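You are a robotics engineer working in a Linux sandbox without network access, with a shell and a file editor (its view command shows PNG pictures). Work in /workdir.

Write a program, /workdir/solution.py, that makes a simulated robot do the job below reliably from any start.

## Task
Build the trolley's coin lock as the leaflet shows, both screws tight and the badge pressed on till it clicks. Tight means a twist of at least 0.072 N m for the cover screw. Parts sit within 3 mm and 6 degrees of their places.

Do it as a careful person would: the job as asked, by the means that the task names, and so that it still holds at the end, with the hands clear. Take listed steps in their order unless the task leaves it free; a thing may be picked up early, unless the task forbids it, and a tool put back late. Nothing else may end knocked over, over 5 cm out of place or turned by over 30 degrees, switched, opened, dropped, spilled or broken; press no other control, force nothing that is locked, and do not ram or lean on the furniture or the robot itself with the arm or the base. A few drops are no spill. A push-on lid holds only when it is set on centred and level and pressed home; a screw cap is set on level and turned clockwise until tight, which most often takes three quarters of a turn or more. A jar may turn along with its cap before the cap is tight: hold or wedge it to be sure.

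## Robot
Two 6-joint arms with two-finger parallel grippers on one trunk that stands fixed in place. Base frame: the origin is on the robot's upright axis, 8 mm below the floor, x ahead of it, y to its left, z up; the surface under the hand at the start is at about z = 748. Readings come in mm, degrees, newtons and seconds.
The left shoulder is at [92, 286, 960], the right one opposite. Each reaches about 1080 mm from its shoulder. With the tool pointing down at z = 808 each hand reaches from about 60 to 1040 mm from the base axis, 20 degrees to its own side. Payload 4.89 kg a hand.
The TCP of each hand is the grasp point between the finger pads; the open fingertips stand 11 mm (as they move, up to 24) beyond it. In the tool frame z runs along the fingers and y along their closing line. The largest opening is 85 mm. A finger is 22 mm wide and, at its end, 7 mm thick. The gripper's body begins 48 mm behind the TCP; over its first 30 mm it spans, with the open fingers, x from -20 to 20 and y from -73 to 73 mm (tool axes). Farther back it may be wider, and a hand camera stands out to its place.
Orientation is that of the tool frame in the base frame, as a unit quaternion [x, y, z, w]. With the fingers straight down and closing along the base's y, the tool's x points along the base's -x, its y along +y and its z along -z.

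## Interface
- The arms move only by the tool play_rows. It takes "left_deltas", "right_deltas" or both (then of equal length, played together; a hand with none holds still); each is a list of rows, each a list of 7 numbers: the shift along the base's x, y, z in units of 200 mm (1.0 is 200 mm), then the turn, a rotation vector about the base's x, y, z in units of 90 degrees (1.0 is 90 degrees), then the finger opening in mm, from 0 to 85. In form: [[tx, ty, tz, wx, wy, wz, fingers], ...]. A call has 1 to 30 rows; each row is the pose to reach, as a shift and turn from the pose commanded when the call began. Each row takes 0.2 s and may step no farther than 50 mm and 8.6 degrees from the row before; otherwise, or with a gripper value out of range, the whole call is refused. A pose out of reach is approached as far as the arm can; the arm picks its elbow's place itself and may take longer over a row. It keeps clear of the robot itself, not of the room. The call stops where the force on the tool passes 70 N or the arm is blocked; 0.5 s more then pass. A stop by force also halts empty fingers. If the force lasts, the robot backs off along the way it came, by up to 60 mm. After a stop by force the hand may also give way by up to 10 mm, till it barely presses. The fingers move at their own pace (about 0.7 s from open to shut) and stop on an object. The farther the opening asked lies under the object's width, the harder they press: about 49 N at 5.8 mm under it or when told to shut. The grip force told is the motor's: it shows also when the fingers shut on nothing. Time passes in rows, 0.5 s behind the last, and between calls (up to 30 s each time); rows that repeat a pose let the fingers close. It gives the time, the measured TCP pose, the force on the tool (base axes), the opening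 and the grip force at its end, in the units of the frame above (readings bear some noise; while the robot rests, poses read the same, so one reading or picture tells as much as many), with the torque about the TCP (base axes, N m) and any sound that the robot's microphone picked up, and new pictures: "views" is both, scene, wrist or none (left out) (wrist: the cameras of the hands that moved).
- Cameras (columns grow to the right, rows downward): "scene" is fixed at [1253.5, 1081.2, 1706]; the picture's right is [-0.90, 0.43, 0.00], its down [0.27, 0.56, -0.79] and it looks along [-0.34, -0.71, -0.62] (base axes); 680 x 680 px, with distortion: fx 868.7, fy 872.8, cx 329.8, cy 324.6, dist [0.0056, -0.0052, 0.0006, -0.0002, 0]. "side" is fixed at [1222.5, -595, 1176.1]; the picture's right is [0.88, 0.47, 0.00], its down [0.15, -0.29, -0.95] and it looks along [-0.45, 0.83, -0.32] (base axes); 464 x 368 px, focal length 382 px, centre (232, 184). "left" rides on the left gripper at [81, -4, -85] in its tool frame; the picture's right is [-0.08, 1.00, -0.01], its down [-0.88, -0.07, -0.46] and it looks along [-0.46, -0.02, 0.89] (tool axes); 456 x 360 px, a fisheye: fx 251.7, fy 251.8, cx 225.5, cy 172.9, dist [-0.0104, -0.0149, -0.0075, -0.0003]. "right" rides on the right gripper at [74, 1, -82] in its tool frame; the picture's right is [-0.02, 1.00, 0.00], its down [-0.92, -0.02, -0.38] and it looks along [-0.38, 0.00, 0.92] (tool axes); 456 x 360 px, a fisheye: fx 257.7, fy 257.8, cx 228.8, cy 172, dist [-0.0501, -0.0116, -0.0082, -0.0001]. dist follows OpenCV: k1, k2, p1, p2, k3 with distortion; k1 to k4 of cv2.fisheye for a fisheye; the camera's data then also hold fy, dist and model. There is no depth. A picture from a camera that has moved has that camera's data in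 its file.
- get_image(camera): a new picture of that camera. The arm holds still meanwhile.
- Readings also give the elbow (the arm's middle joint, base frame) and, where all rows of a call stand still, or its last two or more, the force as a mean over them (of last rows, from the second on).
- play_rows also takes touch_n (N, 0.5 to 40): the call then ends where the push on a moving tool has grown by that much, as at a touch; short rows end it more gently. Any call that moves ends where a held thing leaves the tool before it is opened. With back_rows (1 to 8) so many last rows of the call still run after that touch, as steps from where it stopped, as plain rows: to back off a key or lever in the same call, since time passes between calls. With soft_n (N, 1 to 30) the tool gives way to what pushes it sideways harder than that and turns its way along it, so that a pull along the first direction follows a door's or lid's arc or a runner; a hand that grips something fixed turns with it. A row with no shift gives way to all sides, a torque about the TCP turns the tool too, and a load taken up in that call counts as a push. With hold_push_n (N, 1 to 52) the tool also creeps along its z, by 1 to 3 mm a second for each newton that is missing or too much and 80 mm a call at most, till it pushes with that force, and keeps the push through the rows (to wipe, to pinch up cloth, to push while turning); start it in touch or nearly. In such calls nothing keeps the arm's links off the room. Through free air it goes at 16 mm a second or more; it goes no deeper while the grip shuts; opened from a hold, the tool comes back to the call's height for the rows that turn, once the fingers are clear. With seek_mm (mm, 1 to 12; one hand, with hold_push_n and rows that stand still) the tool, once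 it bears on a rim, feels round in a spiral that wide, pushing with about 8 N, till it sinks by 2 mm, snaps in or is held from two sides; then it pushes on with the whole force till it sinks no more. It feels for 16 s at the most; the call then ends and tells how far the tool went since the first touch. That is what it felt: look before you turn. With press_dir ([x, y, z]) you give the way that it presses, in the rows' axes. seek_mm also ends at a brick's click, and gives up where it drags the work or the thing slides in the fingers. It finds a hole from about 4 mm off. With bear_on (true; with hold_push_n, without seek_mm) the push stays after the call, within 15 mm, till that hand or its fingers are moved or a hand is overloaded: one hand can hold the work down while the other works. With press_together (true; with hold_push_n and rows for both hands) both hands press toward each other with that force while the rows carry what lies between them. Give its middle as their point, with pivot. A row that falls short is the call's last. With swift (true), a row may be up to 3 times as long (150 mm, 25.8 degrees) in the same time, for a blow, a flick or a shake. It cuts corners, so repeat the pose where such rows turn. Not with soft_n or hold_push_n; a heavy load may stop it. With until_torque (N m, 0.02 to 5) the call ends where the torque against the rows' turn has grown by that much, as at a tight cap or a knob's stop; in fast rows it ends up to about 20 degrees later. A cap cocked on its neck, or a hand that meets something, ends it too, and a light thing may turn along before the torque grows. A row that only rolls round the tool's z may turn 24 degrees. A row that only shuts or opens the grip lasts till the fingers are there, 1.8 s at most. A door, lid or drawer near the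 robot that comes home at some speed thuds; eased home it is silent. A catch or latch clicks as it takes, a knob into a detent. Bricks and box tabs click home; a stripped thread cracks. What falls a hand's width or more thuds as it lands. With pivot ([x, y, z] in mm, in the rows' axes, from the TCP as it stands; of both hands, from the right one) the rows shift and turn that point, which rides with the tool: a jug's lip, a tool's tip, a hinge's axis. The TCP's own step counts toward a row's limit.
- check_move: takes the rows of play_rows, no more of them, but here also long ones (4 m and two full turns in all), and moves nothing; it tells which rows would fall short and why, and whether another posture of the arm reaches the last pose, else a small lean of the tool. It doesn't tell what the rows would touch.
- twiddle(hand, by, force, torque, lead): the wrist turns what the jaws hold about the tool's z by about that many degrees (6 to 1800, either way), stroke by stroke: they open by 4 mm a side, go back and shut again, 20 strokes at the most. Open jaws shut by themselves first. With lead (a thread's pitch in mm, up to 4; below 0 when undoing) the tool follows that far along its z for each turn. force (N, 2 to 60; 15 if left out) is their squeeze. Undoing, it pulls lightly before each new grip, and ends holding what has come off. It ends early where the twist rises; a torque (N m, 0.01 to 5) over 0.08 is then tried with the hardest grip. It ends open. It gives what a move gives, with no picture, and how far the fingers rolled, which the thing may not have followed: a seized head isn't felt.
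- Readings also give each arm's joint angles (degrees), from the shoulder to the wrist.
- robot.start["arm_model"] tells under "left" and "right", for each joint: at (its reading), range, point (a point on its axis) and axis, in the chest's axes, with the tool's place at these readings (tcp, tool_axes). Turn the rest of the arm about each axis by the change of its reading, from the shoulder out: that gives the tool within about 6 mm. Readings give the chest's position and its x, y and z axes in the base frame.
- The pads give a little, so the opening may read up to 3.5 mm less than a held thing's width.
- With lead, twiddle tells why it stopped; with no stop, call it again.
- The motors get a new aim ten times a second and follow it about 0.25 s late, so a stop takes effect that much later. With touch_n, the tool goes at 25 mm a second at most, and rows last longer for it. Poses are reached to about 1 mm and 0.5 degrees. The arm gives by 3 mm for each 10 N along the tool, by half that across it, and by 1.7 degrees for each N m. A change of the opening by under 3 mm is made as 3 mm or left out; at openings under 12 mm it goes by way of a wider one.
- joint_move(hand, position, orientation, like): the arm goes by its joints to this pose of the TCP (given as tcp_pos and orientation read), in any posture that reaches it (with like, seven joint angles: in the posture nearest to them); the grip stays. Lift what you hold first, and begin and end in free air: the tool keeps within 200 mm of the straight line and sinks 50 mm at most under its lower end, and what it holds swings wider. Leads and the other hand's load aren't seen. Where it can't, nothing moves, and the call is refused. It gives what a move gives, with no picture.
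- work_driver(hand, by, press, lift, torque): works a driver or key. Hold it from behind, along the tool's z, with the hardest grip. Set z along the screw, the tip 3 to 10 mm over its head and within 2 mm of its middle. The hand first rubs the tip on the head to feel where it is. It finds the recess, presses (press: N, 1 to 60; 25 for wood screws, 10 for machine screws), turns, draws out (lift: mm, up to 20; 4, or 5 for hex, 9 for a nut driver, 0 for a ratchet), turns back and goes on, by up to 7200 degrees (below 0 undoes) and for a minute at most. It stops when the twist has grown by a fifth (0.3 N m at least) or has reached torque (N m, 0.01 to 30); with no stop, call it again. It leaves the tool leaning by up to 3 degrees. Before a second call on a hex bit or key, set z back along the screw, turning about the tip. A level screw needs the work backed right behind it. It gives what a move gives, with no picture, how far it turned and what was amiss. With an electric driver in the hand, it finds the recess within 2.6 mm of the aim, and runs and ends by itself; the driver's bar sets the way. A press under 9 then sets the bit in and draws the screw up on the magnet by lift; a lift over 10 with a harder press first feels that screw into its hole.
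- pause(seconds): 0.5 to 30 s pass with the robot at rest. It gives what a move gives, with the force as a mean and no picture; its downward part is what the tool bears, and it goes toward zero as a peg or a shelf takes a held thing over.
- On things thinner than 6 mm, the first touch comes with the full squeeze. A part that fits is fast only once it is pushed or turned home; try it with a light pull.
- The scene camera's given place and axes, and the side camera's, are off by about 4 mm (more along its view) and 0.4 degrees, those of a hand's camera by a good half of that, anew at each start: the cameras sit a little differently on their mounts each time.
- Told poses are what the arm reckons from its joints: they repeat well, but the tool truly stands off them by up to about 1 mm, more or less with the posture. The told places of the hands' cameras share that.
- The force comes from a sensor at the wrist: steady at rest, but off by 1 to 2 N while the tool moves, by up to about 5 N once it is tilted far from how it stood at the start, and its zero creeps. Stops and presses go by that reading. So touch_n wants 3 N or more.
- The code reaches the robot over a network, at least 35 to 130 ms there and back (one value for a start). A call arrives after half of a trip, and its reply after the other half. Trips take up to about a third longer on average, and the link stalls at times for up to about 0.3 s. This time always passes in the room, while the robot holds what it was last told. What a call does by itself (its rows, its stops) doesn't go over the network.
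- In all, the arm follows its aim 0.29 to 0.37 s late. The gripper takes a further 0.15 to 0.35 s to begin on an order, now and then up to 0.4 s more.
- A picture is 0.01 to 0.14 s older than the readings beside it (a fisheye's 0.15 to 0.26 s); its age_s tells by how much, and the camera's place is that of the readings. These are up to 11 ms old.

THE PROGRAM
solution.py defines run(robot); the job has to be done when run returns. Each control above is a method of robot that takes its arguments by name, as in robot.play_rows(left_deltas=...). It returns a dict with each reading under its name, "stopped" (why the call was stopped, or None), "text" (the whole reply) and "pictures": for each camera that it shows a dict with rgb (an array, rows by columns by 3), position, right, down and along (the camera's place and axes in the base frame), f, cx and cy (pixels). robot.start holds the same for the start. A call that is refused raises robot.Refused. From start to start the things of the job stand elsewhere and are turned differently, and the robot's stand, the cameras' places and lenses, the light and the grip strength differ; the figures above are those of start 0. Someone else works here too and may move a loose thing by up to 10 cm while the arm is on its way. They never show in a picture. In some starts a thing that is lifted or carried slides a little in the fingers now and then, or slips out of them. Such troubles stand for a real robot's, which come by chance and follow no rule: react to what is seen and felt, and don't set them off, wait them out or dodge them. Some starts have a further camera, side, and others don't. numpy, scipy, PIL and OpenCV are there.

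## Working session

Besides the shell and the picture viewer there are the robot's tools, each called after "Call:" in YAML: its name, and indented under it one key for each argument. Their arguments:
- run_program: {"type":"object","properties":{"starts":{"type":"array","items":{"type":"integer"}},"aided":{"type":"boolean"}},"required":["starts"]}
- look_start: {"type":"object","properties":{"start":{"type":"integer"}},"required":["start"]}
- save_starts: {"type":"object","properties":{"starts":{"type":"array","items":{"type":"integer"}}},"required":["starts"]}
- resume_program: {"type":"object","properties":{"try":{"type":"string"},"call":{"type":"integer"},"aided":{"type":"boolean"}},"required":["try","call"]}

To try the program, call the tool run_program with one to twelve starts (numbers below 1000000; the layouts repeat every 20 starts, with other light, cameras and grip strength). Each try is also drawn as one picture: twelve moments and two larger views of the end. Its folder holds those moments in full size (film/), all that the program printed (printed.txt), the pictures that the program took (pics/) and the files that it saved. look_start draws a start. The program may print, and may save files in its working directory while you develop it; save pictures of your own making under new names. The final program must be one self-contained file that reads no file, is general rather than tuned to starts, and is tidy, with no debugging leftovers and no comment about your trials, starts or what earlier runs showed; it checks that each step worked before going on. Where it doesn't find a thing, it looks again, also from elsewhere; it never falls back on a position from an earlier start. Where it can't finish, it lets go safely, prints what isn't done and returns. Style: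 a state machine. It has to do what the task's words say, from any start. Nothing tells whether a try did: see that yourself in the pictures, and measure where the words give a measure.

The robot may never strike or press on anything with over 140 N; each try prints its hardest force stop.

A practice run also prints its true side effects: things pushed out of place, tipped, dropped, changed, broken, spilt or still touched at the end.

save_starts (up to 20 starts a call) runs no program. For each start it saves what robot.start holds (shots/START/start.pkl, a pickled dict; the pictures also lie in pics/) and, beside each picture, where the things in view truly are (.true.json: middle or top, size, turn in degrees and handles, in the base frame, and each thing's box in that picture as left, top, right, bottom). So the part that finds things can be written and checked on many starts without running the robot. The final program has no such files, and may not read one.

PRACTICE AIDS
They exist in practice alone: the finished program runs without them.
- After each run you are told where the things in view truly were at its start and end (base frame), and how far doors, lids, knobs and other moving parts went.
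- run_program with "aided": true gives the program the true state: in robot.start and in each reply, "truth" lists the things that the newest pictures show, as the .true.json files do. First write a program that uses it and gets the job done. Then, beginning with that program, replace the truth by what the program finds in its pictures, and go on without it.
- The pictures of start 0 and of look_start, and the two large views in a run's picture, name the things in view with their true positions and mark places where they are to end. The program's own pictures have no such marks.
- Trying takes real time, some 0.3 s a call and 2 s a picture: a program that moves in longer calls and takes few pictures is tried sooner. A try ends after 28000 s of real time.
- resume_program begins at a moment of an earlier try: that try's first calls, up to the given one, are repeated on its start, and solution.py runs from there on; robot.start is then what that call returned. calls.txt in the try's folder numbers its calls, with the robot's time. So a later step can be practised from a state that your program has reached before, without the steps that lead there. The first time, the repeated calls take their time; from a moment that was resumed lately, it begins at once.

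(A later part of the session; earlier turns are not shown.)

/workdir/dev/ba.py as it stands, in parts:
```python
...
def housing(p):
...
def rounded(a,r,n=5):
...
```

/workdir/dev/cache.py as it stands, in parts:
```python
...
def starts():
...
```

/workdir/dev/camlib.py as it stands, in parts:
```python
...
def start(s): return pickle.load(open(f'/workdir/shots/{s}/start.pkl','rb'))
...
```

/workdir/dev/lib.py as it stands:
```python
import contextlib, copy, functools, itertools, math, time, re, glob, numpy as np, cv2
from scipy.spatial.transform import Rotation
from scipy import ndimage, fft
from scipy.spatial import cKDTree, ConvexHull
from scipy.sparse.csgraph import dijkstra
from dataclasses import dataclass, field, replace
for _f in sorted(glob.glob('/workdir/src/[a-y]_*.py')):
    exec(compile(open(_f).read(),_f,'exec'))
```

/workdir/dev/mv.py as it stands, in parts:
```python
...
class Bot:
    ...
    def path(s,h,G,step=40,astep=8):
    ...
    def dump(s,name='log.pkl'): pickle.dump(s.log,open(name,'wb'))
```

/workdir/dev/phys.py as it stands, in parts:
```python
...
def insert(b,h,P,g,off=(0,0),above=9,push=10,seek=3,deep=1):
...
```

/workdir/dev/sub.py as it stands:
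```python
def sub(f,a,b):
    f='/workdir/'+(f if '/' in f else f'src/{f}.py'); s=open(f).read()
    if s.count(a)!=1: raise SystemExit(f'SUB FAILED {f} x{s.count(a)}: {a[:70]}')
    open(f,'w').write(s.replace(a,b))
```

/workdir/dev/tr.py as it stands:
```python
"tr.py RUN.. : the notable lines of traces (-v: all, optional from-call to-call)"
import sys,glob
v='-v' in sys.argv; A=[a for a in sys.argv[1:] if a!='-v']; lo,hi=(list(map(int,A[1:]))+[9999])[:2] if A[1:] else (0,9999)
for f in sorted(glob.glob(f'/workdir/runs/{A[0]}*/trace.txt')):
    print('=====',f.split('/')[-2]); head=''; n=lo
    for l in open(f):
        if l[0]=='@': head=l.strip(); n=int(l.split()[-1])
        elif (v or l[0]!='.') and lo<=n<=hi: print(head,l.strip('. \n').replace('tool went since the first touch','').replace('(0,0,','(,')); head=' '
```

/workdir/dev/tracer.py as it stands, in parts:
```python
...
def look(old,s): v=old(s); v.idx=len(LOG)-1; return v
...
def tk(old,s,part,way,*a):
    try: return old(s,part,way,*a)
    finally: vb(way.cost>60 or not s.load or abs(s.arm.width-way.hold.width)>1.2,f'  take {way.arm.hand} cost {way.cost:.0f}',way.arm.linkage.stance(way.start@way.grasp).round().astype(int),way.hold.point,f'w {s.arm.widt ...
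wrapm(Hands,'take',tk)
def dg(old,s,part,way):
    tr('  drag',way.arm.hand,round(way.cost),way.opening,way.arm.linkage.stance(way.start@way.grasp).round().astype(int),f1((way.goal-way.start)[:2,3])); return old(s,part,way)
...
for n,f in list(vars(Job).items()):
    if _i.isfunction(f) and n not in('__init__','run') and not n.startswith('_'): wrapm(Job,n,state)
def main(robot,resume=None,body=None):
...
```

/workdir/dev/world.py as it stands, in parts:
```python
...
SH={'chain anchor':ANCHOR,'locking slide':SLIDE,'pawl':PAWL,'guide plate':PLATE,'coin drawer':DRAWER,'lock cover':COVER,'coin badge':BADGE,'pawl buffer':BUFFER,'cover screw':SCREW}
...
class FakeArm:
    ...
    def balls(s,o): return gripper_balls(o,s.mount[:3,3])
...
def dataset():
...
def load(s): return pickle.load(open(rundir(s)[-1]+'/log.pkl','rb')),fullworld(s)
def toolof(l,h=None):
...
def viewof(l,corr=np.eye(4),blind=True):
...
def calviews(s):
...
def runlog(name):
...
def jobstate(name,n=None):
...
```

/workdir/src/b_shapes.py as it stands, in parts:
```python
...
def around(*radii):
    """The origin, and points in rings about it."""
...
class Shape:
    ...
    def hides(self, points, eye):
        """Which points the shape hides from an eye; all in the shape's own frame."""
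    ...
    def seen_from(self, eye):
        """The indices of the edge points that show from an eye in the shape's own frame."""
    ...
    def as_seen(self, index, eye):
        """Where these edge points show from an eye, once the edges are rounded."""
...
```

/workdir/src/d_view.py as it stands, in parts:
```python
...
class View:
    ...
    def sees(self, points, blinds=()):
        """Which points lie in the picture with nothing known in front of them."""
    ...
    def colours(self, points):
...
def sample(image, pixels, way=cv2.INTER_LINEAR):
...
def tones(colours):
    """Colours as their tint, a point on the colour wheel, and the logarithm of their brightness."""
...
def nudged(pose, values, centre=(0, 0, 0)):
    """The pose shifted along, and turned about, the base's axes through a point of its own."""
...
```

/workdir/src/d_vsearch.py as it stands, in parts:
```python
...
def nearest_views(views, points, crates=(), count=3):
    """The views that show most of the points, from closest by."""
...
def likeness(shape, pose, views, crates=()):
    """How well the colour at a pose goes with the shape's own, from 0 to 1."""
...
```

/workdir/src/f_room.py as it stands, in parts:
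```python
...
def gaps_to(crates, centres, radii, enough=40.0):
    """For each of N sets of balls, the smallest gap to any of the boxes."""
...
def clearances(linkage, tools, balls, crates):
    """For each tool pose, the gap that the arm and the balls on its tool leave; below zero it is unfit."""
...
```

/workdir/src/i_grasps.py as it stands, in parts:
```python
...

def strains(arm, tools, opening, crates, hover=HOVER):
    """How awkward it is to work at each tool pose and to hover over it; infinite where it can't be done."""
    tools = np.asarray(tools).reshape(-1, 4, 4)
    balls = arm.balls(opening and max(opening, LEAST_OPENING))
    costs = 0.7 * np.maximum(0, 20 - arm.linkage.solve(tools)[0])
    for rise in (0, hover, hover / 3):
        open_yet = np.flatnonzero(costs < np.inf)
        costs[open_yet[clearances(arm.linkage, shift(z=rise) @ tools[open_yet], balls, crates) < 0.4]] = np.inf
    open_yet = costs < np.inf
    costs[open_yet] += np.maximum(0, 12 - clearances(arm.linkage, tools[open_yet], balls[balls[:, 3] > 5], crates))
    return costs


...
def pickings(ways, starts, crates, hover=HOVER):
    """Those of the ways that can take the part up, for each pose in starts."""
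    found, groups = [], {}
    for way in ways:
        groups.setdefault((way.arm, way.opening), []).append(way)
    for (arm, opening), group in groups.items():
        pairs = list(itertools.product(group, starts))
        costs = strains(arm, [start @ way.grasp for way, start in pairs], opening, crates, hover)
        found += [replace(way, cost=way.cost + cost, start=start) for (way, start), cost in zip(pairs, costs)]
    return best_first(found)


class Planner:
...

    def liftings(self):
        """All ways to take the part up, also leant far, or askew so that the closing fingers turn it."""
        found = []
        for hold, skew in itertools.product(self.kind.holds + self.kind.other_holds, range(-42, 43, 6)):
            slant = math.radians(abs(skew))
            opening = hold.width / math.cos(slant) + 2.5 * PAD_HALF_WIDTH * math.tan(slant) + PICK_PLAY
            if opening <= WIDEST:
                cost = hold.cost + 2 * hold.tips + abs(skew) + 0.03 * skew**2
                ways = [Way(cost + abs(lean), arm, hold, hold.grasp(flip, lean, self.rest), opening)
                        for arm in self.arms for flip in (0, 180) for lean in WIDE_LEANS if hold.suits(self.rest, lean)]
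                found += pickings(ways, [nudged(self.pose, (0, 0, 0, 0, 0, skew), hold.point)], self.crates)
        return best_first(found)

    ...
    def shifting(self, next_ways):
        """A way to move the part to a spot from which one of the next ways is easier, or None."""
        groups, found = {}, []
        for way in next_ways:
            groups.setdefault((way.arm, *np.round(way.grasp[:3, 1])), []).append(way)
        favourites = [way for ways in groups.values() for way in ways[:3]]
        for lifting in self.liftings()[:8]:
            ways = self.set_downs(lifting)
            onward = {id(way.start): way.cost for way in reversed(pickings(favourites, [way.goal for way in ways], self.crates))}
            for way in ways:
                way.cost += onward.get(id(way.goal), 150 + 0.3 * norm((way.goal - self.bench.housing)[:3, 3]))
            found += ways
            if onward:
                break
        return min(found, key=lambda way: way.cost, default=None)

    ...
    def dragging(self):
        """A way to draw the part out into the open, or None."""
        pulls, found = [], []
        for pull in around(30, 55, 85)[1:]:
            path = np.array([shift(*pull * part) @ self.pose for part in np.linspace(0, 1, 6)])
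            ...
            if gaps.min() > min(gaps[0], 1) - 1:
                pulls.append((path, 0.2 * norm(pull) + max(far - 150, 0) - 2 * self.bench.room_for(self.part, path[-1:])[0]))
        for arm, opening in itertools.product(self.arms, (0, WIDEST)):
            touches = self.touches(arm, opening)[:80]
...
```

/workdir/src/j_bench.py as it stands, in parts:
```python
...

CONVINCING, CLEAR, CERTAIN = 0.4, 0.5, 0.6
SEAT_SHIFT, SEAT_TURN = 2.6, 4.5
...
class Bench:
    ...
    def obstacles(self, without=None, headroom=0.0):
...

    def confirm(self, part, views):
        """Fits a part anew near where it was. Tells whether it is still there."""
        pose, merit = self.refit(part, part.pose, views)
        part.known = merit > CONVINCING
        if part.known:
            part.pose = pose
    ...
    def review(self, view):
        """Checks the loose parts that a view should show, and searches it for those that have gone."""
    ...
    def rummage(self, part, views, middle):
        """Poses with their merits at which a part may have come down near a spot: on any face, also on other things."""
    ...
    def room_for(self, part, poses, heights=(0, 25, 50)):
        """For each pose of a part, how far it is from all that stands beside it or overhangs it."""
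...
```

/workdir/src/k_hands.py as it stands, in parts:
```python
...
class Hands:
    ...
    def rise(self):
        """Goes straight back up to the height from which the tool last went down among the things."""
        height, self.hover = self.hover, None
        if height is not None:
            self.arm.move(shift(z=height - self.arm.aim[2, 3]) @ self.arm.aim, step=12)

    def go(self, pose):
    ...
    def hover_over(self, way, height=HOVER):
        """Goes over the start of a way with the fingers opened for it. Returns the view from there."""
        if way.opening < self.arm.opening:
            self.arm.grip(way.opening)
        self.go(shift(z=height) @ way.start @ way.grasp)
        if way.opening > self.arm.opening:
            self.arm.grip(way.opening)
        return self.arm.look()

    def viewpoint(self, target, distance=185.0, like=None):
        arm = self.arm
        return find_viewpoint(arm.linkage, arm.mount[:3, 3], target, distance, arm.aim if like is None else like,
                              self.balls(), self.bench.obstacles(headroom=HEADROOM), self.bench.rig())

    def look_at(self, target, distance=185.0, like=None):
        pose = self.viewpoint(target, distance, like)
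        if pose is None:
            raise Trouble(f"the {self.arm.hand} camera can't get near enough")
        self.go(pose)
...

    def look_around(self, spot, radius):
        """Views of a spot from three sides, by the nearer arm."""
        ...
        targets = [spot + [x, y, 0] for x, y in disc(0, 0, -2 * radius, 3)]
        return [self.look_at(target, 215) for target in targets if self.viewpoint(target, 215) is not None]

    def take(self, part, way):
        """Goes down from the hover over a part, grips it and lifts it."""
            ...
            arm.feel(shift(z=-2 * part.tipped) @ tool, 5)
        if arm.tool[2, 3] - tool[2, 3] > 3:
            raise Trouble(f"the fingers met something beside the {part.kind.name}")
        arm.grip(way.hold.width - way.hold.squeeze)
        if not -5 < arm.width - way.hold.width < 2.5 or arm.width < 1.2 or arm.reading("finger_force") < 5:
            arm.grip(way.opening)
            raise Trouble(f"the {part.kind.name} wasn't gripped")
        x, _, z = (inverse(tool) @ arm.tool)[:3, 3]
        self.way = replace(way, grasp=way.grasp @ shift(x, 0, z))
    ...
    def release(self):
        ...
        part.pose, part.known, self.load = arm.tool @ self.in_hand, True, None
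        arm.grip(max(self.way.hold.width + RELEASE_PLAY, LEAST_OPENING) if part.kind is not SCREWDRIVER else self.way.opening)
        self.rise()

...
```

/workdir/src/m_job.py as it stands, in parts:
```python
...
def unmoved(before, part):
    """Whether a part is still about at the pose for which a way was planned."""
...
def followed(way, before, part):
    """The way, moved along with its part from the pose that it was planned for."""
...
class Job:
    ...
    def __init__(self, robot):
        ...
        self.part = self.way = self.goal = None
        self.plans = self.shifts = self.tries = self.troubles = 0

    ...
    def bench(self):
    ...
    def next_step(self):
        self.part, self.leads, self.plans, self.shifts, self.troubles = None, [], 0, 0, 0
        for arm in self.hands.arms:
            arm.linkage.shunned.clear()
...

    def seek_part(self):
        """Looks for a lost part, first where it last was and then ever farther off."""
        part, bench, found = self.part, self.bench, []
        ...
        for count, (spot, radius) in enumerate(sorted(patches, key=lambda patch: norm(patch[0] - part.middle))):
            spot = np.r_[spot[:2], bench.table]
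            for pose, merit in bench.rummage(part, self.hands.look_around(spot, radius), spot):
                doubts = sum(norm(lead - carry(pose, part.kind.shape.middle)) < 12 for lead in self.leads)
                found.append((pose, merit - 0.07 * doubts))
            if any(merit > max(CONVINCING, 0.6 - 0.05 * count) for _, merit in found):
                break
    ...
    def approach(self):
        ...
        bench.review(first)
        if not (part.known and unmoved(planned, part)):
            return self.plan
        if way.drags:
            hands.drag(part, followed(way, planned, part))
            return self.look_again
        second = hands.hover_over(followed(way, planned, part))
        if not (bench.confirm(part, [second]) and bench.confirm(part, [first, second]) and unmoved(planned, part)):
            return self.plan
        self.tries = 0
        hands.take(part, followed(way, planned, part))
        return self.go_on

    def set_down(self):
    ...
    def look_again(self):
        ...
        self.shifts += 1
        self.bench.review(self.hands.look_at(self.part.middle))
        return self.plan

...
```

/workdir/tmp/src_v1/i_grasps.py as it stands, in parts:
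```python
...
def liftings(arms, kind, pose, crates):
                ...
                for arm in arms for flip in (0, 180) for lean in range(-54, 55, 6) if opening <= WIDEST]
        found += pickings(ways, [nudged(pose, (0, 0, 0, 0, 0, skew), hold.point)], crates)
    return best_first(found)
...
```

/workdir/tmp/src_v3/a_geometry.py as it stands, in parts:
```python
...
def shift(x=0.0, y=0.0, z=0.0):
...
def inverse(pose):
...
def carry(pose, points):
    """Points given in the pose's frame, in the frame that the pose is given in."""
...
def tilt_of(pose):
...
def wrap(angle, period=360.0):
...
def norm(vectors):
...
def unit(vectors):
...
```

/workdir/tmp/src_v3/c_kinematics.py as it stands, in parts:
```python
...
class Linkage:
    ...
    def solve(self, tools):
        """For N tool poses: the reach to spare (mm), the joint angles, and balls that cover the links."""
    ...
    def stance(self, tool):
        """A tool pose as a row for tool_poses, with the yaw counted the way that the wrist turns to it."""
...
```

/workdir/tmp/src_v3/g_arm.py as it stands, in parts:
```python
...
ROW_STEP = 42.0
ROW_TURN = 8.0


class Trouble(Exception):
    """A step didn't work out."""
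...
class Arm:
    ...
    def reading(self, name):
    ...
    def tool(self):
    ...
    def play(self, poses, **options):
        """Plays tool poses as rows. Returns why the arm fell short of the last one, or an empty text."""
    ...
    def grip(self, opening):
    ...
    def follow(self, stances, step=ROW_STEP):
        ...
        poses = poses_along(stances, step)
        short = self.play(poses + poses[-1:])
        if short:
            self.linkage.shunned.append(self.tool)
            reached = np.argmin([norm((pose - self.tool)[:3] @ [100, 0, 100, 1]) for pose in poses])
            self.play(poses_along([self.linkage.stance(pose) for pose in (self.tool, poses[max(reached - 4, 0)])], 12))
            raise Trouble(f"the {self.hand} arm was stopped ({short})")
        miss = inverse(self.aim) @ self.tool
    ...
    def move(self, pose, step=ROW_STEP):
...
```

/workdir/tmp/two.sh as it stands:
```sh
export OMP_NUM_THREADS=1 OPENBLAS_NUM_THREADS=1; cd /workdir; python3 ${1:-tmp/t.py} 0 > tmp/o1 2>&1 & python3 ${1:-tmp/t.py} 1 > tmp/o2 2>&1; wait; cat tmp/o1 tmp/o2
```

View /workdir/tmp/a.png

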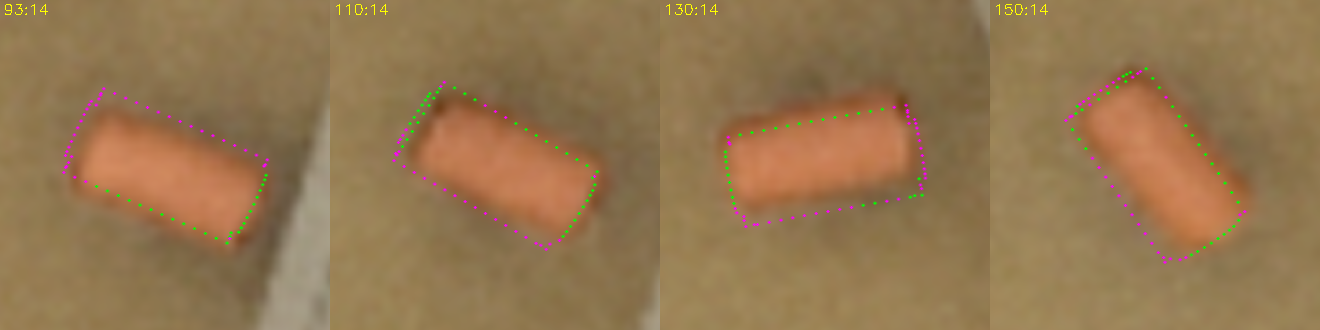

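```bash
cd /workdir && cat > tmp/cf.py <<'E'
"single-view refits of logged confirm/inspect/load fits vs truth, for several slope bases"
import sys; sys.path.insert(0,'/workdir/dev')
from world import *
import lib,collections
NM={v:k for k,v in SH.items()}; R=collections.defaultdict(list)
def basis(v,a,b):
    sm=cv2.GaussianBlur(v.rgb.astype(np.float32),(0,0),0.5)
    if a: sm=(tones(sm+20)*[a,a,b]).astype(np.float32)
    v.slopes=[cv2.Scharr(sm,-1,*o)/32 for o in((1,0),(0,1))]
B=[(0,0),(150,100),(250,100),(250,50),(400,100)]
for d in sorted(glob.glob('/workdir/runs/03[56]*'))[int(sys.argv[1])::2]:
    run=d.split('/')[-1]; L=runlog(run); FI=pickle.load(open(d+'/fits.pkl','rb')); seen={f['view']:f for f in FI if f['what'] in('confirm','inspect','load')}; E=[]
    for i,f in seen.items():
        sh=getattr(lib,f['shape'])
        if not sh.vivid or sh not in NM: continue
        c=[t for t in L[i]['read'].get('truth',[]) if t['name']==NM[sh] and norm(t['centre']-carry(f['pose'],sh.middle))<2.5 and abs(wrap(t.get('tilt',0)-tilt_of(f['pose']),180))<6]
        if not c: continue
        v=viewof(L[i]); v.pose=f['cam']; row=[]
        for a,b in B:
            basis(v,a,b); T,s=fit(sh,f['pose'],[v],(3,3,.05,.01,.01,3),(3,2,1.5)); row.append([*(carry(T,sh.middle)-c[0]['centre'])[:2],s])
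        E.append((f['shape']+('L' if tilt_of(f['pose'])>45 else '')+' '+f['what'],L[i]['cam'],np.array(row)))
    for cam in('left','right'):
        X=[e for e in E if e[1]==cam]
        if X:
            off=np.median([e[2] for e in X],0)*[1,1,0]
            for k,_,r in X: R[k].append(r-off)
pickle.dump(dict(R),open(f'tmp/cf{sys.argv[1]}.pkl','wb'))
E
sh tmp/two.sh tmp/cf.py; cat > tmp/cf2.py <<'E'
import pickle,numpy as np
A,B=[pickle.load(open(f'tmp/cf{i}.pkl','rb')) for i in(0,1)]
for k in sorted({*A,*B}):
    X=np.array(A.get(k,[])+B.get(k,[])); print(f'{k:16s}{len(X):3d}',*[f'| {np.sqrt((X[:,j,:2]**2).sum(1).mean()):.2f} {X[:,j,2].mean():.2f} {np.quantile(X[:,j,2],.05):.2f}' for j in range(X.shape[1])])
E
python tmp/cf2.py
```

```text
ANCHOR confirm   54 | 0.68 0.74 0.51 | 0.66 0.77 0.58 | 0.63 0.75 0.57 | 0.65 0.73 0.54 | 0.65 0.74 0.55
ANCHOR inspect   58 | 0.60 0.75 0.66 | 0.61 0.78 0.63 | 0.60 0.74 0.59 | 0.61 0.68 0.52 | 0.60 0.70 0.55
ANCHOR load      21 | 1.27 0.61 0.28 | 1.28 0.64 0.33 | 1.30 0.65 0.34 | 1.43 0.62 0.35 | 1.39 0.63 0.35
ANCHORL confirm   9 | 0.76 0.63 0.53 | 0.78 0.65 0.54 | 0.76 0.64 0.51 | 0.80 0.62 0.49 | 0.79 0.63 0.50
ANCHORL load      2 | 0.71 0.47 0.43 | 0.58 0.49 0.46 | 0.57 0.48 0.45 | 0.59 0.48 0.44 | 0.59 0.48 0.45
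BADGE confirm    24 | 0.45 0.91 0.85 | 0.46 0.85 0.77 | 0.51 0.68 0.53 | 0.72 0.52 0.43 | 0.65 0.54 0.46
BADGE inspect    16 | 0.66 0.86 0.80 | 0.58 0.68 0.58 | 0.87 0.52 0.40 | 0.98 0.45 0.38 | 0.95 0.46 0.38
BADGE load        8 | 0.65 0.85 0.79 | 0.65 0.75 0.69 | 0.64 0.62 0.50 | 0.83 0.49 0.45 | 0.83 0.52 0.47
BADGEL confirm   10 | 0.59 0.76 0.65 | 0.56 0.86 0.71 | 0.57 0.76 0.67 | 0.70 0.65 0.60 | 0.66 0.67 0.61
BADGEL load       3 | 1.31 0.60 0.46 | 1.12 0.57 0.45 | 1.05 0.55 0.45 | 1.26 0.48 0.37 | 1.38 0.51 0.40
BUFFER confirm   65 | 0.83 0.66 0.54 | 0.67 0.69 0.57 | 0.68 0.67 0.58 | 0.69 0.66 0.58 | 0.69 0.67 0.58
BUFFER inspect   50 | 0.71 0.70 0.60 | 0.57 0.67 0.55 | 0.71 0.60 0.53 | 0.82 0.59 0.52 | 0.79 0.59 0.53
BUFFER load      28 | 0.96 0.58 0.50 | 1.06 0.65 0.54 | 1.09 0.66 0.53 | 1.10 0.63 0.52 | 1.09 0.64 0.53
BUFFERL confirm  45 | 0.76 0.73 0.45 | 0.64 0.81 0.73 | 0.61 0.82 0.78 | 0.62 0.81 0.76 | 0.63 0.81 0.77
BUFFERL load      9 | 0.68 0.78 0.63 | 0.70 0.73 0.56 | 0.73 0.73 0.57 | 0.73 0.74 0.59 | 0.74 0.73 0.56
COVER confirm    29 | 0.40 0.82 0.71 | 0.45 0.74 0.60 | 0.46 0.75 0.62 | 0.47 0.70 0.58 | 0.45 0.74 0.63
COVER inspect    18 | 0.50 0.77 0.69 | 0.48 0.70 0.64 | 0.48 0.71 0.64 | 0.50 0.67 0.57 | 0.49 0.72 0.64
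COVER load       12 | 0.58 0.64 0.57 | 0.52 0.60 0.50 | 0.53 0.60 0.50 | 0.54 0.57 0.46 | 0.53 0.60 0.49
DRAWER confirm   80 | 0.87 0.73 0.53 | 0.75 0.69 0.55 | 0.76 0.68 0.59 | 0.74 0.65 0.59 | 0.74 0.67 0.60
DRAWER inspect   18 | 0.68 0.84 0.76 | 0.79 0.66 0.54 | 0.85 0.61 0.48 | 0.92 0.55 0.44 | 0.85 0.58 0.45
DRAWER load      11 | 0.89 0.73 0.60 | 0.89 0.69 0.57 | 0.86 0.70 0.58 | 0.80 0.64 0.53 | 0.83 0.69 0.59
PAWL confirm     72 | 0.55 0.77 0.70 | 0.48 0.72 0.55 | 0.52 0.69 0.46 | 0.65 0.60 0.41 | 0.61 0.62 0.40
PAWL inspect     48 | 0.56 0.77 0.69 | 0.50 0.71 0.53 | 0.59 0.59 0.42 | 0.82 0.49 0.34 | 0.75 0.50 0.38
PAWL load        26 | 0.56 0.75 0.67 | 0.59 0.66 0.57 | 0.62 0.62 0.52 | 0.73 0.56 0.44 | 0.72 0.58 0.45
```

```bash
cd /workdir && cat > tmp/e.py <<'E'
import sys; sys.path.insert(0,'dev')
from sub import sub
sub('d_view','''        self.slopes = [cv2.Scharr(smooth, -1, *order) / 32 for order in ((1, 0), (0, 1))]
''','''        self.slopes, self.tone_slopes = ([cv2.Scharr(np.float32(image), -1, *order) / 32 for order in ((1, 0), (0, 1))]
                                         for image in (smooth, tones(smooth + 20) * (150, 150, 100)))
''')
sub('d_view','''        dx, dy = (sample(slope, patch, cv2.INTER_CUBIC).mean(0) for slope in view.slopes)
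''','''        slopes = view.tone_slopes if shape.rotund else view.slopes
        dx, dy = (sample(slope, patch, cv2.INTER_CUBIC).mean(0) for slope in slopes)
''')
sub('b_shapes','''    a vivid shape has it all over. bevel is the radius to which its edges are rounded.
    """

    def __init__(self, prisms, marks=(), tint=(0.03, 0.06), vivid=False, bevel=0.0, spacing=1.5, cell=0.25):
        self.prisms, self.tint, self.vivid, self.bevel, self.cell = prisms, np.array(tint, float), vivid, bevel, cell
''','''    a vivid shape has it all over, and a rotund one is shaded so that only its tint tells its outline.
    bevel is the radius to which its edges are rounded.
    """

    def __init__(self, prisms, marks=(), tint=(0.03, 0.06), vivid=False, rotund=False, bevel=0.0, spacing=1.5, cell=0.25):
        self.prisms, self.tint, self.vivid, self.rotund = prisms, np.array(tint, float), vivid, rotund
        self.bevel, self.cell = bevel, cell
''')
sub('e_things','tint=(0.62, 0.26), vivid=True, bevel','tint=(0.62, 0.26), vivid=True, rotund=True, bevel')
sub('d_vsearch','''class Sweep:''','''def prominence(shape, pose, views, crates=()):
    """How clearly the shape at a pose stands out from what is round it, on its faintest side, from 0 to 1."""
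    contrasts, sides = [], []
    for view in views:
        eye = carry(inverse(pose), view.eye)
        index = shape.seen_from(eye)
        points = shape.as_seen(index, eye)
        out = unit(np.cross(shape.tangents[index], eye - points))
        out *= np.sign((out * shape.outward[index]).sum(1, keepdims=True))
        outer, inner = (points + pixels * norm(eye) / view.focal[0] * out for pixels in (2, -2))
        rim = ~shape.hides(outer + 2 * shape.radius * unit(outer - eye), eye) & view.sees(carry(pose, points), crates)
        outer, inner = (tones(view.colours(carry(pose, spots[rim]))) for spots in (outer, inner))
        nearer = (norm(outer[:, :2] - shape.tint) - norm(inner[:, :2] - shape.tint)) / 0.12
        contrasts += list(nearer if shape.vivid else norm((inner - outer) / (0.15, 0.15, 0.3)))
        sides += list(out[rim])
    if not sides:
        return 0.0
    weights = np.maximum(np.inner(sides, sides), 0.01) ** 4
    return min(1.0, np.quantile(weights @ np.clip(contrasts, 0, 1) / weights.sum(1), 0.1) / 0.75)


class Sweep:''')
sub('d_vsearch','''                    found.append((pose, support * likeness(shape, pose, views, self.crates)))''','''                    looks = likeness(shape, pose, views, self.crates) * prominence(shape, pose, views, self.crates)
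                    found.append((pose, support * looks))''')
E
python tmp/e.py; cat tmp/sv.py; sed -n 1,30p dev/cache.py
```

```text
import sys; sys.path.insert(0,'/workdir/dev')
from cache import *
import lib
_f=Sweep.find; M=[]
def ff(s,sh,*a,**k): r=_f(s,sh,*a,**k); M.append((sh,r)); return r
Sweep.find=ff
for s in sorted(starts())[int(sys.argv[1])::2]:
    V,H,C=get(s); W=trueworld(s,H); t=time.time(); M.clear()
    try: B=Bench(H,V)
    except Trouble as e: print(s,e); continue
    out=[]
    for p in B.parts:
        sh=p.kind.shape; T=min([T for n,_,T in W['parts'] if n==p.kind.name],key=lambda T:norm(carry(T,sh.middle)-p.middle))
        d=norm((carry(T,sh.middle)-p.middle)[:2]); a=0 if len(p.kind.turns)>2 else wrap(yaw_of(T)-yaw_of(p.pose),360/len(p.kind.turns))
        if not p.known or d>4 or abs(a)>6: out.append(f'{p.kind.name}:'+(f'{d:.0f},{a:.0f}' if p.known else 'MISS'))
    print(s,*out,'min %.2f'%min(r[0][1] if r else 0 for _,r in M),f'{time.time()-t:.0f}s',end='; ')
    class P(pickle.Pickler):
        def persistent_id(s,o): return next((k for k,v in vars(lib).items() if v is o),None) if isinstance(o,(Kind,Shape)) else None
    P(open(f'/workdir/tmp/bench{s}.pkl','wb')).dump(B)
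"cache of calibrated survey views for all logged starts: get(s)->(V,H,C)"
import sys,os; sys.path.insert(0,'/workdir/dev')
from world import *
def starts():
    out={}
    for d in sorted(glob.glob('/workdir/runs/*/log.pkl')):
        n=int(d.split('/')[-2][:3]); s=int(d.split('start')[1].split('/')[0]); t=d.replace('log.pkl','trace.txt')
        if 12<=n<=14 or (n>14 and os.path.exists(t) and open(t).read().startswith('survey')): out.setdefault(s,d.split('/')[-2])
    return out
def get(s):
    name=starts()[s]; f=f'/workdir/tmp/sv{s}.pkl'
    if not os.path.exists(f):
        L=runlog(name); o=1 if int(name[:3])<=14 else 0; C={}; V={}
        for h,k in(('left',2+o),('right',9+o)):
            C[h]=camera_shift([viewof(l) for l in L[k:k+3]])[0]; V[h]=[viewof(l,C[h]) for l in L[k:k+7]]
        H=find_housing(V['left']+V['right'])
        for h in V: C[h]=C[h]@camera_turn(HOUSING,H,V[h])
        L=L[2+o:16+o]; H=fit(HOUSING,H,[viewof(l,C[l['cam']]) for l in L],LEVEL)[0]
        pickle.dump((L,H,C),open(f,'wb'))
    L,H,C=pickle.load(open(f,'rb')); return [viewof(l,C[l['cam']]) for l in L],H,C
def trueworld(s,H):
    W=fullworld(s); dz=H[2,3]-60-W['z']; up=shift(z=dz); W['z']+=dz
    for k in('strip','housing','driver'): W[k]=up@W[k]
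    W['parts']=[(n,sh,up@T) for n,sh,T in W['parts']]; W['leaflet']=(up@W['leaflet'][0],W['leaflet'][1]); W['cartons']=[(up@T,z) for T,z in W['cartons']]
    return W
def getbench(s):
    import lib
    class U(pickle.Unpickler):
        def persistent_load(s,k): return getattr(lib,k)
    B=U(open(f'/workdir/tmp/bench{s}.pkl','rb')).load()
```

```bash
cd /workdir && sed -i "s/open(t).read().startswith('survey')/open(t).read().lstrip('@').startswith('survey')/" dev/cache.py && sed -i "s/print(s,\*out,'min %.2f'%min(r\[0\]\[1\] if r else 0 for _,r in M),f'{time.time()-t:.0f}s',end='; ')/w=min(M,key=lambda e:e[1][0][1] if e[1] else 0); print(s,*out,next(k for k,v in vars(lib).items() if v is w[0])[:3],'%.2f'%(w[1][0][1] if w[1] else 0),end='; ')/" tmp/sv.py && time timeout 570 sh tmp/two.sh tmp/sv.py
```

```text
real	9m30.008s
user	0m0.000s
sys	0m0.007s
```

```bash
cd /workdir && pkill -f tmp/sv.py; python -c "
import sys; sys.path.insert(0,'dev')
from cache import *
print(len(starts()), sum(os.path.exists(f'tmp/sv{s}.pkl') for s in starts()))"; sed -i 's/python3 \$/python3 -u $/g' tmp/two.sh; (sh tmp/two.sh tmp/sv.py > tmp/sv.out 2>&1 &); python dev/tr.py 036_start112 -v 310 365 | cut -c1-200; python dev/show.py 036_start112 96f 97f 97:60 99:60
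```

```text
54 44
===== 036_start112
@inspect plate 313 #95 housing 0.73 (-0.1,-0.2,0.1)
  #95 sits True 0.81 (,0) true(0.7,-0.1,0.8)y-0t0
@approach drawer 316 miss 326 (-2.6,-1.1,-2.3) (0.8,-0.5,3.7)
  miss 327 (-2.6,-1.1,-2.4) (1.2,0.5,-1.3)
  take right cost 195 [1006  -94  769   46   34  -34] (5, 0, 11.5) w 74.5/28 F 0.1 closer 0
  TROUBLE the coin drawer wasn't gripped
@recheck drawer 327 #99 housing 0.75 (0.2,-0.1,-0.1)
  #99 sits True 0.76 (,0) true(0.4,-0.1,0)y-0t0
  #99 sits True 0.78 (,0) true(0.1,-0.3,0)y-49t0
  #99 sits True 0.86 (,0) true(0.5,0,0.8)y-0t0
  #99 sits True 0.68 (,0) true(0.3,-0.4,0.5)y-0t180
@approach drawer 334 take right cost 148 [993 -99 765  43  33 -35] (-8, 0, 10) w 55.3/28 F 0.1 closer 0
  TROUBLE the coin drawer wasn't gripped
@recheck drawer 344 #104 housing 0.77 (-0.1,0.1,0)
  #104 sits True 0.71 (,0) true(0.6,-0.1,0)y0t0
  #104 sits True 0.79 (,0) true(0.2,-0.3,0)y-49t0
  #104 sits True 0.85 (,0) true(0.6,-0.1,0.8)y0t0
  #104 sits True 0.67 (,0) true(0.4,-0.4,0.5)y0t180
@approach drawer 349 take right cost 148 [993 -98 765  44  33 -34] (-8, 0, 10) w 55.3/28 F 0.1 closer 0
  TROUBLE the coin drawer wasn't gripped
@recheck drawer 358 #108 housing 0.79 (0,-0.4,0.1)
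  #108 sits True 0.80 (,0) true(0.5,0.2,-0.1)y0t0
  #108 sits True 0.80 (,0) true(0.2,0,-0.1)y-49t0
  #108 sits True 0.80 (,0) true(0.6,0.2,0.7)y0t0
  #108 sits True 0.69 (,0) true(0.4,-0.1,0.4)y0t180
@approach drawer 363 take right cost 147 [993 -97 765  45  34 -34] (-8, 0, 10) w 55.3/28 F 0.1 closer 0
  TROUBLE the coin drawer wasn't gripped
```

View /workdir/tmp/a.png

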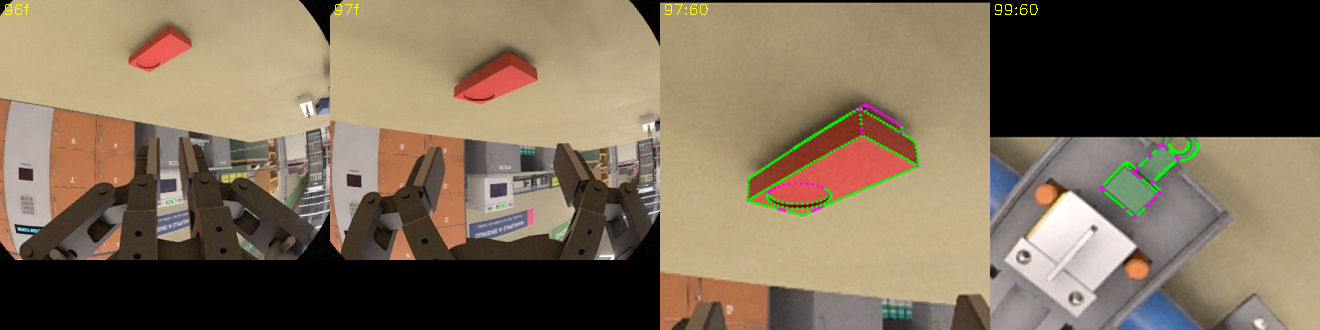

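```bash
cd /workdir && cat > tmp/t.py <<'E'
import sys; sys.path.insert(0,'/workdir/dev')
from world import *
np.set_printoptions(suppress=True,precision=1)
j=jobstate('036_start115',393); L=runlog('036_start115'); B=j.bench; w=j.way; a=w.arm; T=toolof(L[137]); H=B.housing
goal=shift(z=HOVER)@w.start@w.grasp
print(a.hand,a.linkage.stance(goal),a.linkage.stance(T),w.opening,carry(inverse(H),goal[:3,3]),inverse(H)[:3,:3]@goal[:3,:3])
for P in(goal,T):
    b=a.balls(w.opening); c=carry(P,b[:,:3]); g=gaps_to(B.obstacles(j.part),c[:,None],0)-b[:,3]; k=np.argsort(g)[:3]; print(g[k],b[k],carry(inverse(H),c[k]))
    sp,_,ce,ra=a.linkage.solve(P[None]); g=gaps_to(B.obstacles(j.part),ce[0][:,None],0,200.)-ra; k=np.argsort(g)[:3]; print(sp,g[k],k,carry(inverse(H),ce[0][k]))
print(a.linkage.stance(toolof(L[136])))
E
python tmp/t.py; python dev/show.py 036_start115 136f 137f
```

```text
right [761.6  48.4 815.3 116.3  -5.4  -2.7] [764.5  55.7 802.9 115.3  -4.5  -2.8] 51.757007160144056 [-22.9 122.3   8.2] [[ 0.6 -0.8  0.1]
 [-0.8 -0.6 -0.1]
 [ 0.1  0.  -1. ]]
[12.  12.  12.5] [[  0.   30.  -95.   28. ]
 [  0.  -30.  -95.   28. ]
 [ 10.  -26.9  19.8   1. ]] [[-53.3 113.7 102.6]
 [ -3.7 147.4 102.6]
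 [  6.  127.5 -10.5]]
[74.3] [40.2 41.6 43.8] [21 22 20] [[-229.5 -140.5  321.1]
 [-208.3 -126.1  312.6]
 [-250.8 -154.9  329.6]]
[12. 12. 14.] [[  0.  30. -95.  28.]
 [  0. -30. -95.  28.]
 [  0. -24. -70.  26.]] [[-51.8 120.3  90. ]
 [ -1.5 153.1  90.7]
 [ -5.1 148.   65.7]]
[72.] [31.3 33.9 34.2] [21 20 22] [[-226.4 -136.7  310.4]
 [-247.6 -151.   319.1]
 [-205.3 -122.3  301.6]]
[731.  106.3 847.  116.6  -5.   -2.6]
```

View /workdir/tmp/a.png

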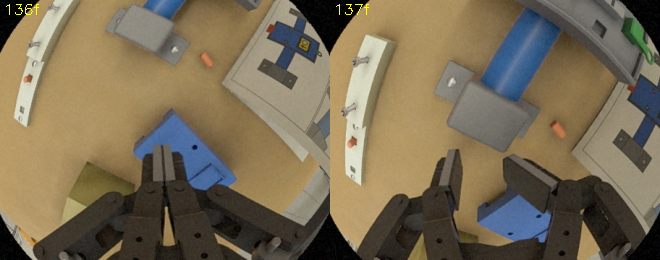

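```bash
cd /workdir && cat tmp/o1 tmp/o2; cat > tmp/e.py <<'E'
import sys; sys.path.insert(0,'dev')
from sub import sub
sub('k_hands','''        height, self.hover = self.hover, None
        if height is not None:
            self.arm.move(shift(z=height - self.arm.aim[2, 3]) @ self.arm.aim, step=12)
''','''        if self.hover is not None:
            self.arm.move(shift(z=self.hover - self.arm.aim[2, 3]) @ self.arm.aim, step=12)
        self.hover = None
''')
sub('k_hands','''        if way.opening < self.arm.opening:
            self.arm.grip(way.opening)
        self.go(shift(z=height) @ way.start @ way.grasp)
        if way.opening > self.arm.opening:
            self.arm.grip(way.opening)
        return self.arm.look()
''','''        arm = self.arm
        if clearances(arm.linkage, arm.aim, arm.balls(way.opening), self.bench.obstacles())[0] > 2:
            arm.grip(way.opening)
        self.go(shift(z=height) @ way.start @ way.grasp)
        if way.opening != arm.opening:
            arm.grip(way.opening)
        return arm.look()
''')
sub('k_hands','''    def look_around(self, spot, radius):''','''    def look_around(self, spot, radius, distance):''')
sub('k_hands','''[self.look_at(target, 215) for target in targets if self.viewpoint(target, 215) is not None]''','''[self.look_at(target, distance) for target in targets if self.viewpoint(target, distance) is not None]''')
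sub('k_hands','''        if arm.tool[2, 3] - tool[2, 3] > 3:
            raise Trouble(f"the fingers met something beside the {part.kind.name}")
        arm.grip(way.hold.width - way.hold.squeeze)
        if not -5 < arm.width - way.hold.width < 2.5 or arm.width < 1.2 or arm.reading("finger_force") < 5:
            arm.grip(way.opening)
            raise Trouble(f"the {part.kind.name} wasn't gripped")
''','''        if arm.tool[2, 3] - tool[2, 3] < 3:
            arm.grip(way.hold.width - way.hold.squeeze)
        if not max(1.2, way.hold.width - 5) < arm.width < way.opening - PICK_PLAY + 2.5 or arm.reading("finger_force") < 5:
            arm.grip(way.opening)
            if part.kind is not SCREWDRIVER:
                part.known = False
                arm.linkage.shunned.append(tool)
            raise Trouble(f"the {part.kind.name} wasn't gripped")
''')
sub('k_hands','''        arm.grip(max(self.way.hold.width + RELEASE_PLAY, LEAST_OPENING) if part.kind is not SCREWDRIVER else self.way.opening)
''','''        width = max(self.way.hold.width, arm.width - 1)
        arm.grip(max(width + RELEASE_PLAY, LEAST_OPENING) if part.kind is not SCREWDRIVER else self.way.opening)
''')
sub('g_arm','''        short = self.play(poses + poses[-1:])
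        if short:
''','''        short = self.play(poses + poses[-1:])
        if short or norm(self.reading("force")) > BRUSHING:
''')
sub('g_arm','''was stopped ({short})")''','''was stopped ({short or 'it touches something'})")''')
sub('g_arm','ROW_TURN = 8.0\n','ROW_TURN = 8.0\nBRUSHING = 16.0\n')
sub('i_grasps','''def strains(arm, tools, opening, crates, hover=HOVER):
    """How awkward it is to work at each tool pose and to hover over it; infinite where it can't be done."""
    tools = np.asarray(tools).reshape(-1, 4, 4)
    balls = arm.balls(opening and max(opening, LEAST_OPENING))
    costs = 0.7 * np.maximum(0, 20 - arm.linkage.solve(tools)[0])
    for rise in (0, hover, hover / 3):
        open_yet = np.flatnonzero(costs < np.inf)
        costs[open_yet[clearances(arm.linkage, shift(z=rise) @ tools[open_yet], balls, crates) < 0.4]] = np.inf
''','''def strains(arm, tools, opening, crates, hover=HOVER, shut=None):
    """How awkward it is to work at each tool pose and to hover over it; infinite where it can't be done."""
    tools = np.asarray(tools).reshape(-1, 4, 4)
    balls = arm.balls(opening and max(opening, LEAST_OPENING))
    costs = 0.7 * np.maximum(0, 20 - arm.linkage.solve(tools)[0])
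    for rise, riders in [(0, balls), (hover, balls), (hover / 3, balls)] + ([(0, arm.balls(shut))] if shut else []):
        open_yet = np.flatnonzero(costs < np.inf)
        costs[open_yet[clearances(arm.linkage, shift(z=rise) @ tools[open_yet], riders, crates) < 0.4]] = np.inf
''')
sub('i_grasps','''groups.setdefault((way.arm, way.opening), []).append(way)
    for (arm, opening), group in groups.items():''','''groups.setdefault((way.arm, way.opening, way.hold.width), []).append(way)
    for (arm, opening, width), group in groups.items():''')
sub('i_grasps','''for way, start in pairs], opening, crates, hover)''','''for way, start in pairs], opening, crates, hover, width)''')
sub('i_grasps','''    def liftings(self):
        """All ways to take the part up, also leant far, or askew so that the closing fingers turn it."""
        found = []
        for hold, skew in itertools.product(self.kind.holds + self.kind.other_holds, range(-42, 43, 6)):''','''    def liftings(self, pose, skews=range(-42, 43, 6)):
        """All ways to take the part up from a pose, also leant far, or askew so that the closing fingers turn it."""
        found = []
        for hold, skew in itertools.product(self.kind.holds + self.kind.other_holds, skews):''')
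sub('i_grasps','''[nudged(self.pose, (0, 0, 0, 0, 0, skew), hold.point)]''','''[nudged(pose, (0, 0, 0, 0, 0, skew), hold.point)]''')
sub('i_grasps','''self.liftings()[:8]''','''self.liftings(self.pose)[:8]''')
sub('i_grasps','''        for pull in around(30, 55, 85)[1:]:''','''        for pull in around(12, 30, 55, 85)[1:] @ self.bench.housing[:2, :2].T:''')
sub('i_grasps','''                pulls.append((path, 0.2 * norm(pull) + max(far - 150, 0) - 2 * self.bench.room_for(self.part, path[-1:])[0]))
''','''                gain = 2 * self.bench.room_for(self.part, path[-1:])[0] + 60 * bool(self.liftings(path[-1], [0]))
                pulls.append((path, 0.2 * norm(pull) + max(far - 150, 0) - gain))
''')
sub('j_bench','''    def confirm(self, part, views):''','''    def confirm(self, part, views, least=CONVINCING):''')
sub('j_bench','''        part.known = merit > CONVINCING
        if part.known:''','''        part.known = merit > least
        if part.known:''')
sub('j_bench','CONVINCING, CLEAR, CERTAIN = 0.4, 0.5, 0.6','FAINT, CONVINCING, CLEAR, CERTAIN = 0.25, 0.4, 0.5, 0.6')
sub('m_job','''            spot = np.r_[spot[:2], bench.table]
            for pose, merit in bench.rummage(part, self.hands.look_around(spot, radius), spot):
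                doubts = sum(norm(lead - carry(pose, part.kind.shape.middle)) < 12 for lead in self.leads)
                found.append((pose, merit - 0.07 * doubts))
''','''            pose, merit = self.sighting(np.r_[spot[:2], bench.table], radius, 215)
            if merit > FAINT:
                found.append(self.sighting(carry(pose, part.kind.shape.middle), min(radius, 35), 160))
''')
sub('m_job','''    def seek_part(self):
        """Looks for a lost part, first where it last was and then ever farther off."""''','''    def sighting(self, spot, radius, distance):
        """The likeliest pose of the lost part near a spot, with its merit, which is less where it has been sought in vain."""
        found = [(None, 0)]
        for pose, merit in self.bench.rummage(self.part, self.hands.look_around(spot, radius, distance), spot):
            doubts = sum(norm(lead - carry(pose, self.part.kind.shape.middle)) < 12 for lead in self.leads)
            found.append((pose, merit - 0.05 * doubts))
        return max(found, key=lambda entry: entry[1])

    def seek_part(self):
        """Looks for a lost part, first where it last was and then ever farther off, and closely at whatever may be it."""''')
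sub('m_job','''        if not (part.known and unmoved(planned, part)):
            return self.plan
''','''        if not (part.known and unmoved(planned, part)):
            return self.reconsider
''')
sub('m_job','''and unmoved(planned, part)):
            return self.plan
        self.tries = 0
        hands.take(part, followed(way, planned, part))
        return self.go_on
''','''and unmoved(planned, part)):
            return self.reconsider
        self.tries = 0
        hands.take(part, followed(way, planned, part))
        return self.go_on

    def reconsider(self):
        """A part that is time and again not where it was thought may lie on another face, so it is sought anew."""
        self.surprises += 1
        self.part.known &= self.surprises % 3 > 0
        return self.plan
''')
sub('m_job','''        self.bench.review(self.hands.look_at(self.part.middle))
        return self.plan''','''        self.bench.confirm(self.part, [self.hands.look_at(self.part.middle)], CERTAIN)
        return self.plan''')
sub('m_job','self.plans = self.shifts = self.tries = self.troubles = 0','self.plans = self.shifts = self.surprises = self.tries = self.troubles = 0')
sub('m_job','''        self.part, self.leads, self.plans, self.shifts, self.troubles = None, [], 0, 0, 0
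''','''        self.part, self.leads = None, []
        self.plans = self.shifts = self.surprises = self.troubles = 0
''')
sub('dev/tracer.py',"n not in('__init__','run')","n not in('__init__','run','sighting')")
sub('dev/tracer.py',"def dg(old","def gr(old,s,o): LAST['w']=s.width; return old(s,o)\nwrapm(Arm,'grip',gr)\ndef dg(old")
sub('dev/tracer.py',"f'w {s.arm.width:.1f}/","f'w {s.arm.width if s.load else LAST[\"w\"]:.1f}/")
E
python tmp/e.py
```

```text
40 PAW 0.66; 42 ANC 0.47; 44 chain anchor:MISS ANC 0.38; 46 ANC 0.48; 41 coin badge:2,-179 ANC 0.60; 43 coin badge:MISS pawl:MISS pawl:MISS BAD 0.18; 45 ANC 0.46; 47 ANC 0.52; 
```

```bash
cd /workdir && pkill -f tmp/sv.py; cat > tmp/e.py <<'E'
import sys; sys.path.insert(0,'dev')
from sub import sub
sub('d_vsearch','''        nearer = (norm(outer[:, :2] - shape.tint) - norm(inner[:, :2] - shape.tint)) / 0.12
        contrasts += list(nearer if shape.vivid else norm((inner - outer) / (0.15, 0.15, 0.3)))
''','''        own = np.median(tones(view.colours(carry(pose, shape.core))), 0)
        nearer = (norm((outer - own)[:, :2]) - norm((inner - own)[:, :2])) / 0.08
        contrasts += list(VAR(shape,nearer,inner,outer,own))
''')
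E
python tmp/e.py; cat > tmp/pr.py <<'E'
import sys; sys.path.insert(0,'/workdir/dev')
from world import *
import lib,collections,os
D=sum((pickle.load(open(f'/workdir/tmp/cand{i}.pkl','rb')) for i in(0,1)),[])
if not os.path.exists('tmp/trueviews.pkl'):
    TV=[]
    for s in dataset():
        V,W,C=calviews(s)
        for n,sh,T in W['parts']:
            vs=[v for v in V[27:] if v.key in C and norm(v.eye-T[:3,3])<280 and v.sees(carry(T,sh.core)).all()][:2]
            if vs:
                P,su=fit(sh,T,vs,(3,3,1,.01,.01,3))
                vs=[copy.copy(v) for v in vs]
                for v in vs: v.slopes=v.tone_slopes=v.truth=None
                if su>.5: TV.append((s,next(k for k,v in vars(lib).items() if v is sh),P,vs))
    pickle.dump(TV,open('tmp/trueviews.pkl','wb'))
TV=pickle.load(open('tmp/trueviews.pkl','rb'))
grey=lambda i,o: norm((i-o)/(.15,.15,.3))
VS={'nominal':lambda s,n,i,o,w:(norm(o[:,:2]-s.tint)-norm(i[:,:2]-s.tint))/.12 if s.vivid else grey(i,o),
 'own':lambda s,n,i,o,w:n if s.vivid else grey(i,o),
 'tint':lambda s,n,i,o,w:norm((i-o)[:,:2]/.1)**2 if s.vivid else grey(i,o)**2,
 'tone':lambda s,n,i,o,w:norm((i-o)/(.12,.12,.6))**2}
for k,lib.VAR in VS.items():
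    T=collections.defaultdict(list);F=collections.defaultdict(list)
    for s,n,P,vs in TV: T[n].append(prominence(getattr(lib,n),P,vs))
    for e in D:
        sh=getattr(lib,e['shape']); t=e['truth']; fa=[0]
        if not t or e['name'][:6] in('028_75','029_67'): continue
        for P,m in e['cands']:
            vs=nearest_views(e['views'],carry(P,sh.core),e['crates']); d=norm(carry(P,sh.middle)-t['centre']); p=prominence(sh,P,vs,e['crates'])
            if d<2 and m>.45: T[e['shape']].append(p)
            if d>20: fa.append(p*m)
        F[e['shape']].append(max(fa))
    print(k,*[f"{n[:3]} {min(T[n]):.2f}/{np.quantile(T[n],.1):.2f} F{max(F[n]+[0]):.2f}/{np.mean(F[n] or [0]):.2f} |" for n in sorted(T)])
E
python tmp/pr.py
```

```text
nominal ANC 0.98/1.00 F0.17/0.09 | BAD 0.07/0.96 F0.00/0.00 | BUF 0.83/0.99 F0.30/0.06 | COV 0.67/0.99 F0.00/0.00 | DRA 1.00/1.00 F0.07/0.05 | PAW 0.29/0.97 F0.44/0.20 | PLA 0.50/0.55 F0.52/0.41 | SCR 0.64/0.72 F0.46/0.30 | SLI 0.79/1.00 F0.38/0.24 |
own ANC 1.00/1.00 F0.18/0.10 | BAD 0.16/0.96 F0.00/0.00 | BUF 0.98/1.00 F0.30/0.09 | COV 0.68/1.00 F0.00/0.00 | DRA 1.00/1.00 F0.10/0.07 | PAW 0.84/1.00 F0.47/0.22 | PLA 0.50/0.55 F0.52/0.41 | SCR 0.64/0.72 F0.46/0.30 | SLI 0.79/1.00 F0.38/0.24 |
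tint ANC 1.00/1.00 F0.18/0.09 | BAD 0.94/0.99 F0.00/0.00 | BUF 0.73/1.00 F0.28/0.09 | COV 0.69/1.00 F0.00/0.00 | DRA 1.00/1.00 F0.15/0.07 | PAW 0.91/1.00 F0.47/0.23 | PLA 0.33/0.42 F0.52/0.39 | SCR 0.52/0.59 F0.38/0.27 | SLI 0.62/0.98 F0.33/0.17 |
tone ANC 1.00/1.00 F0.19/0.09 | BAD 0.91/1.00 F0.00/0.00 | BUF 0.82/1.00 F0.28/0.09 | COV 0.69/1.00 F0.00/0.00 | DRA 1.00/1.00 F0.16/0.07 | PAW 0.96/1.00 F0.47/0.26 | PLA 0.27/0.38 F0.52/0.36 | SCR 0.33/0.40 F0.38/0.25 | SLI 0.61/0.77 F0.21/0.15 |
```

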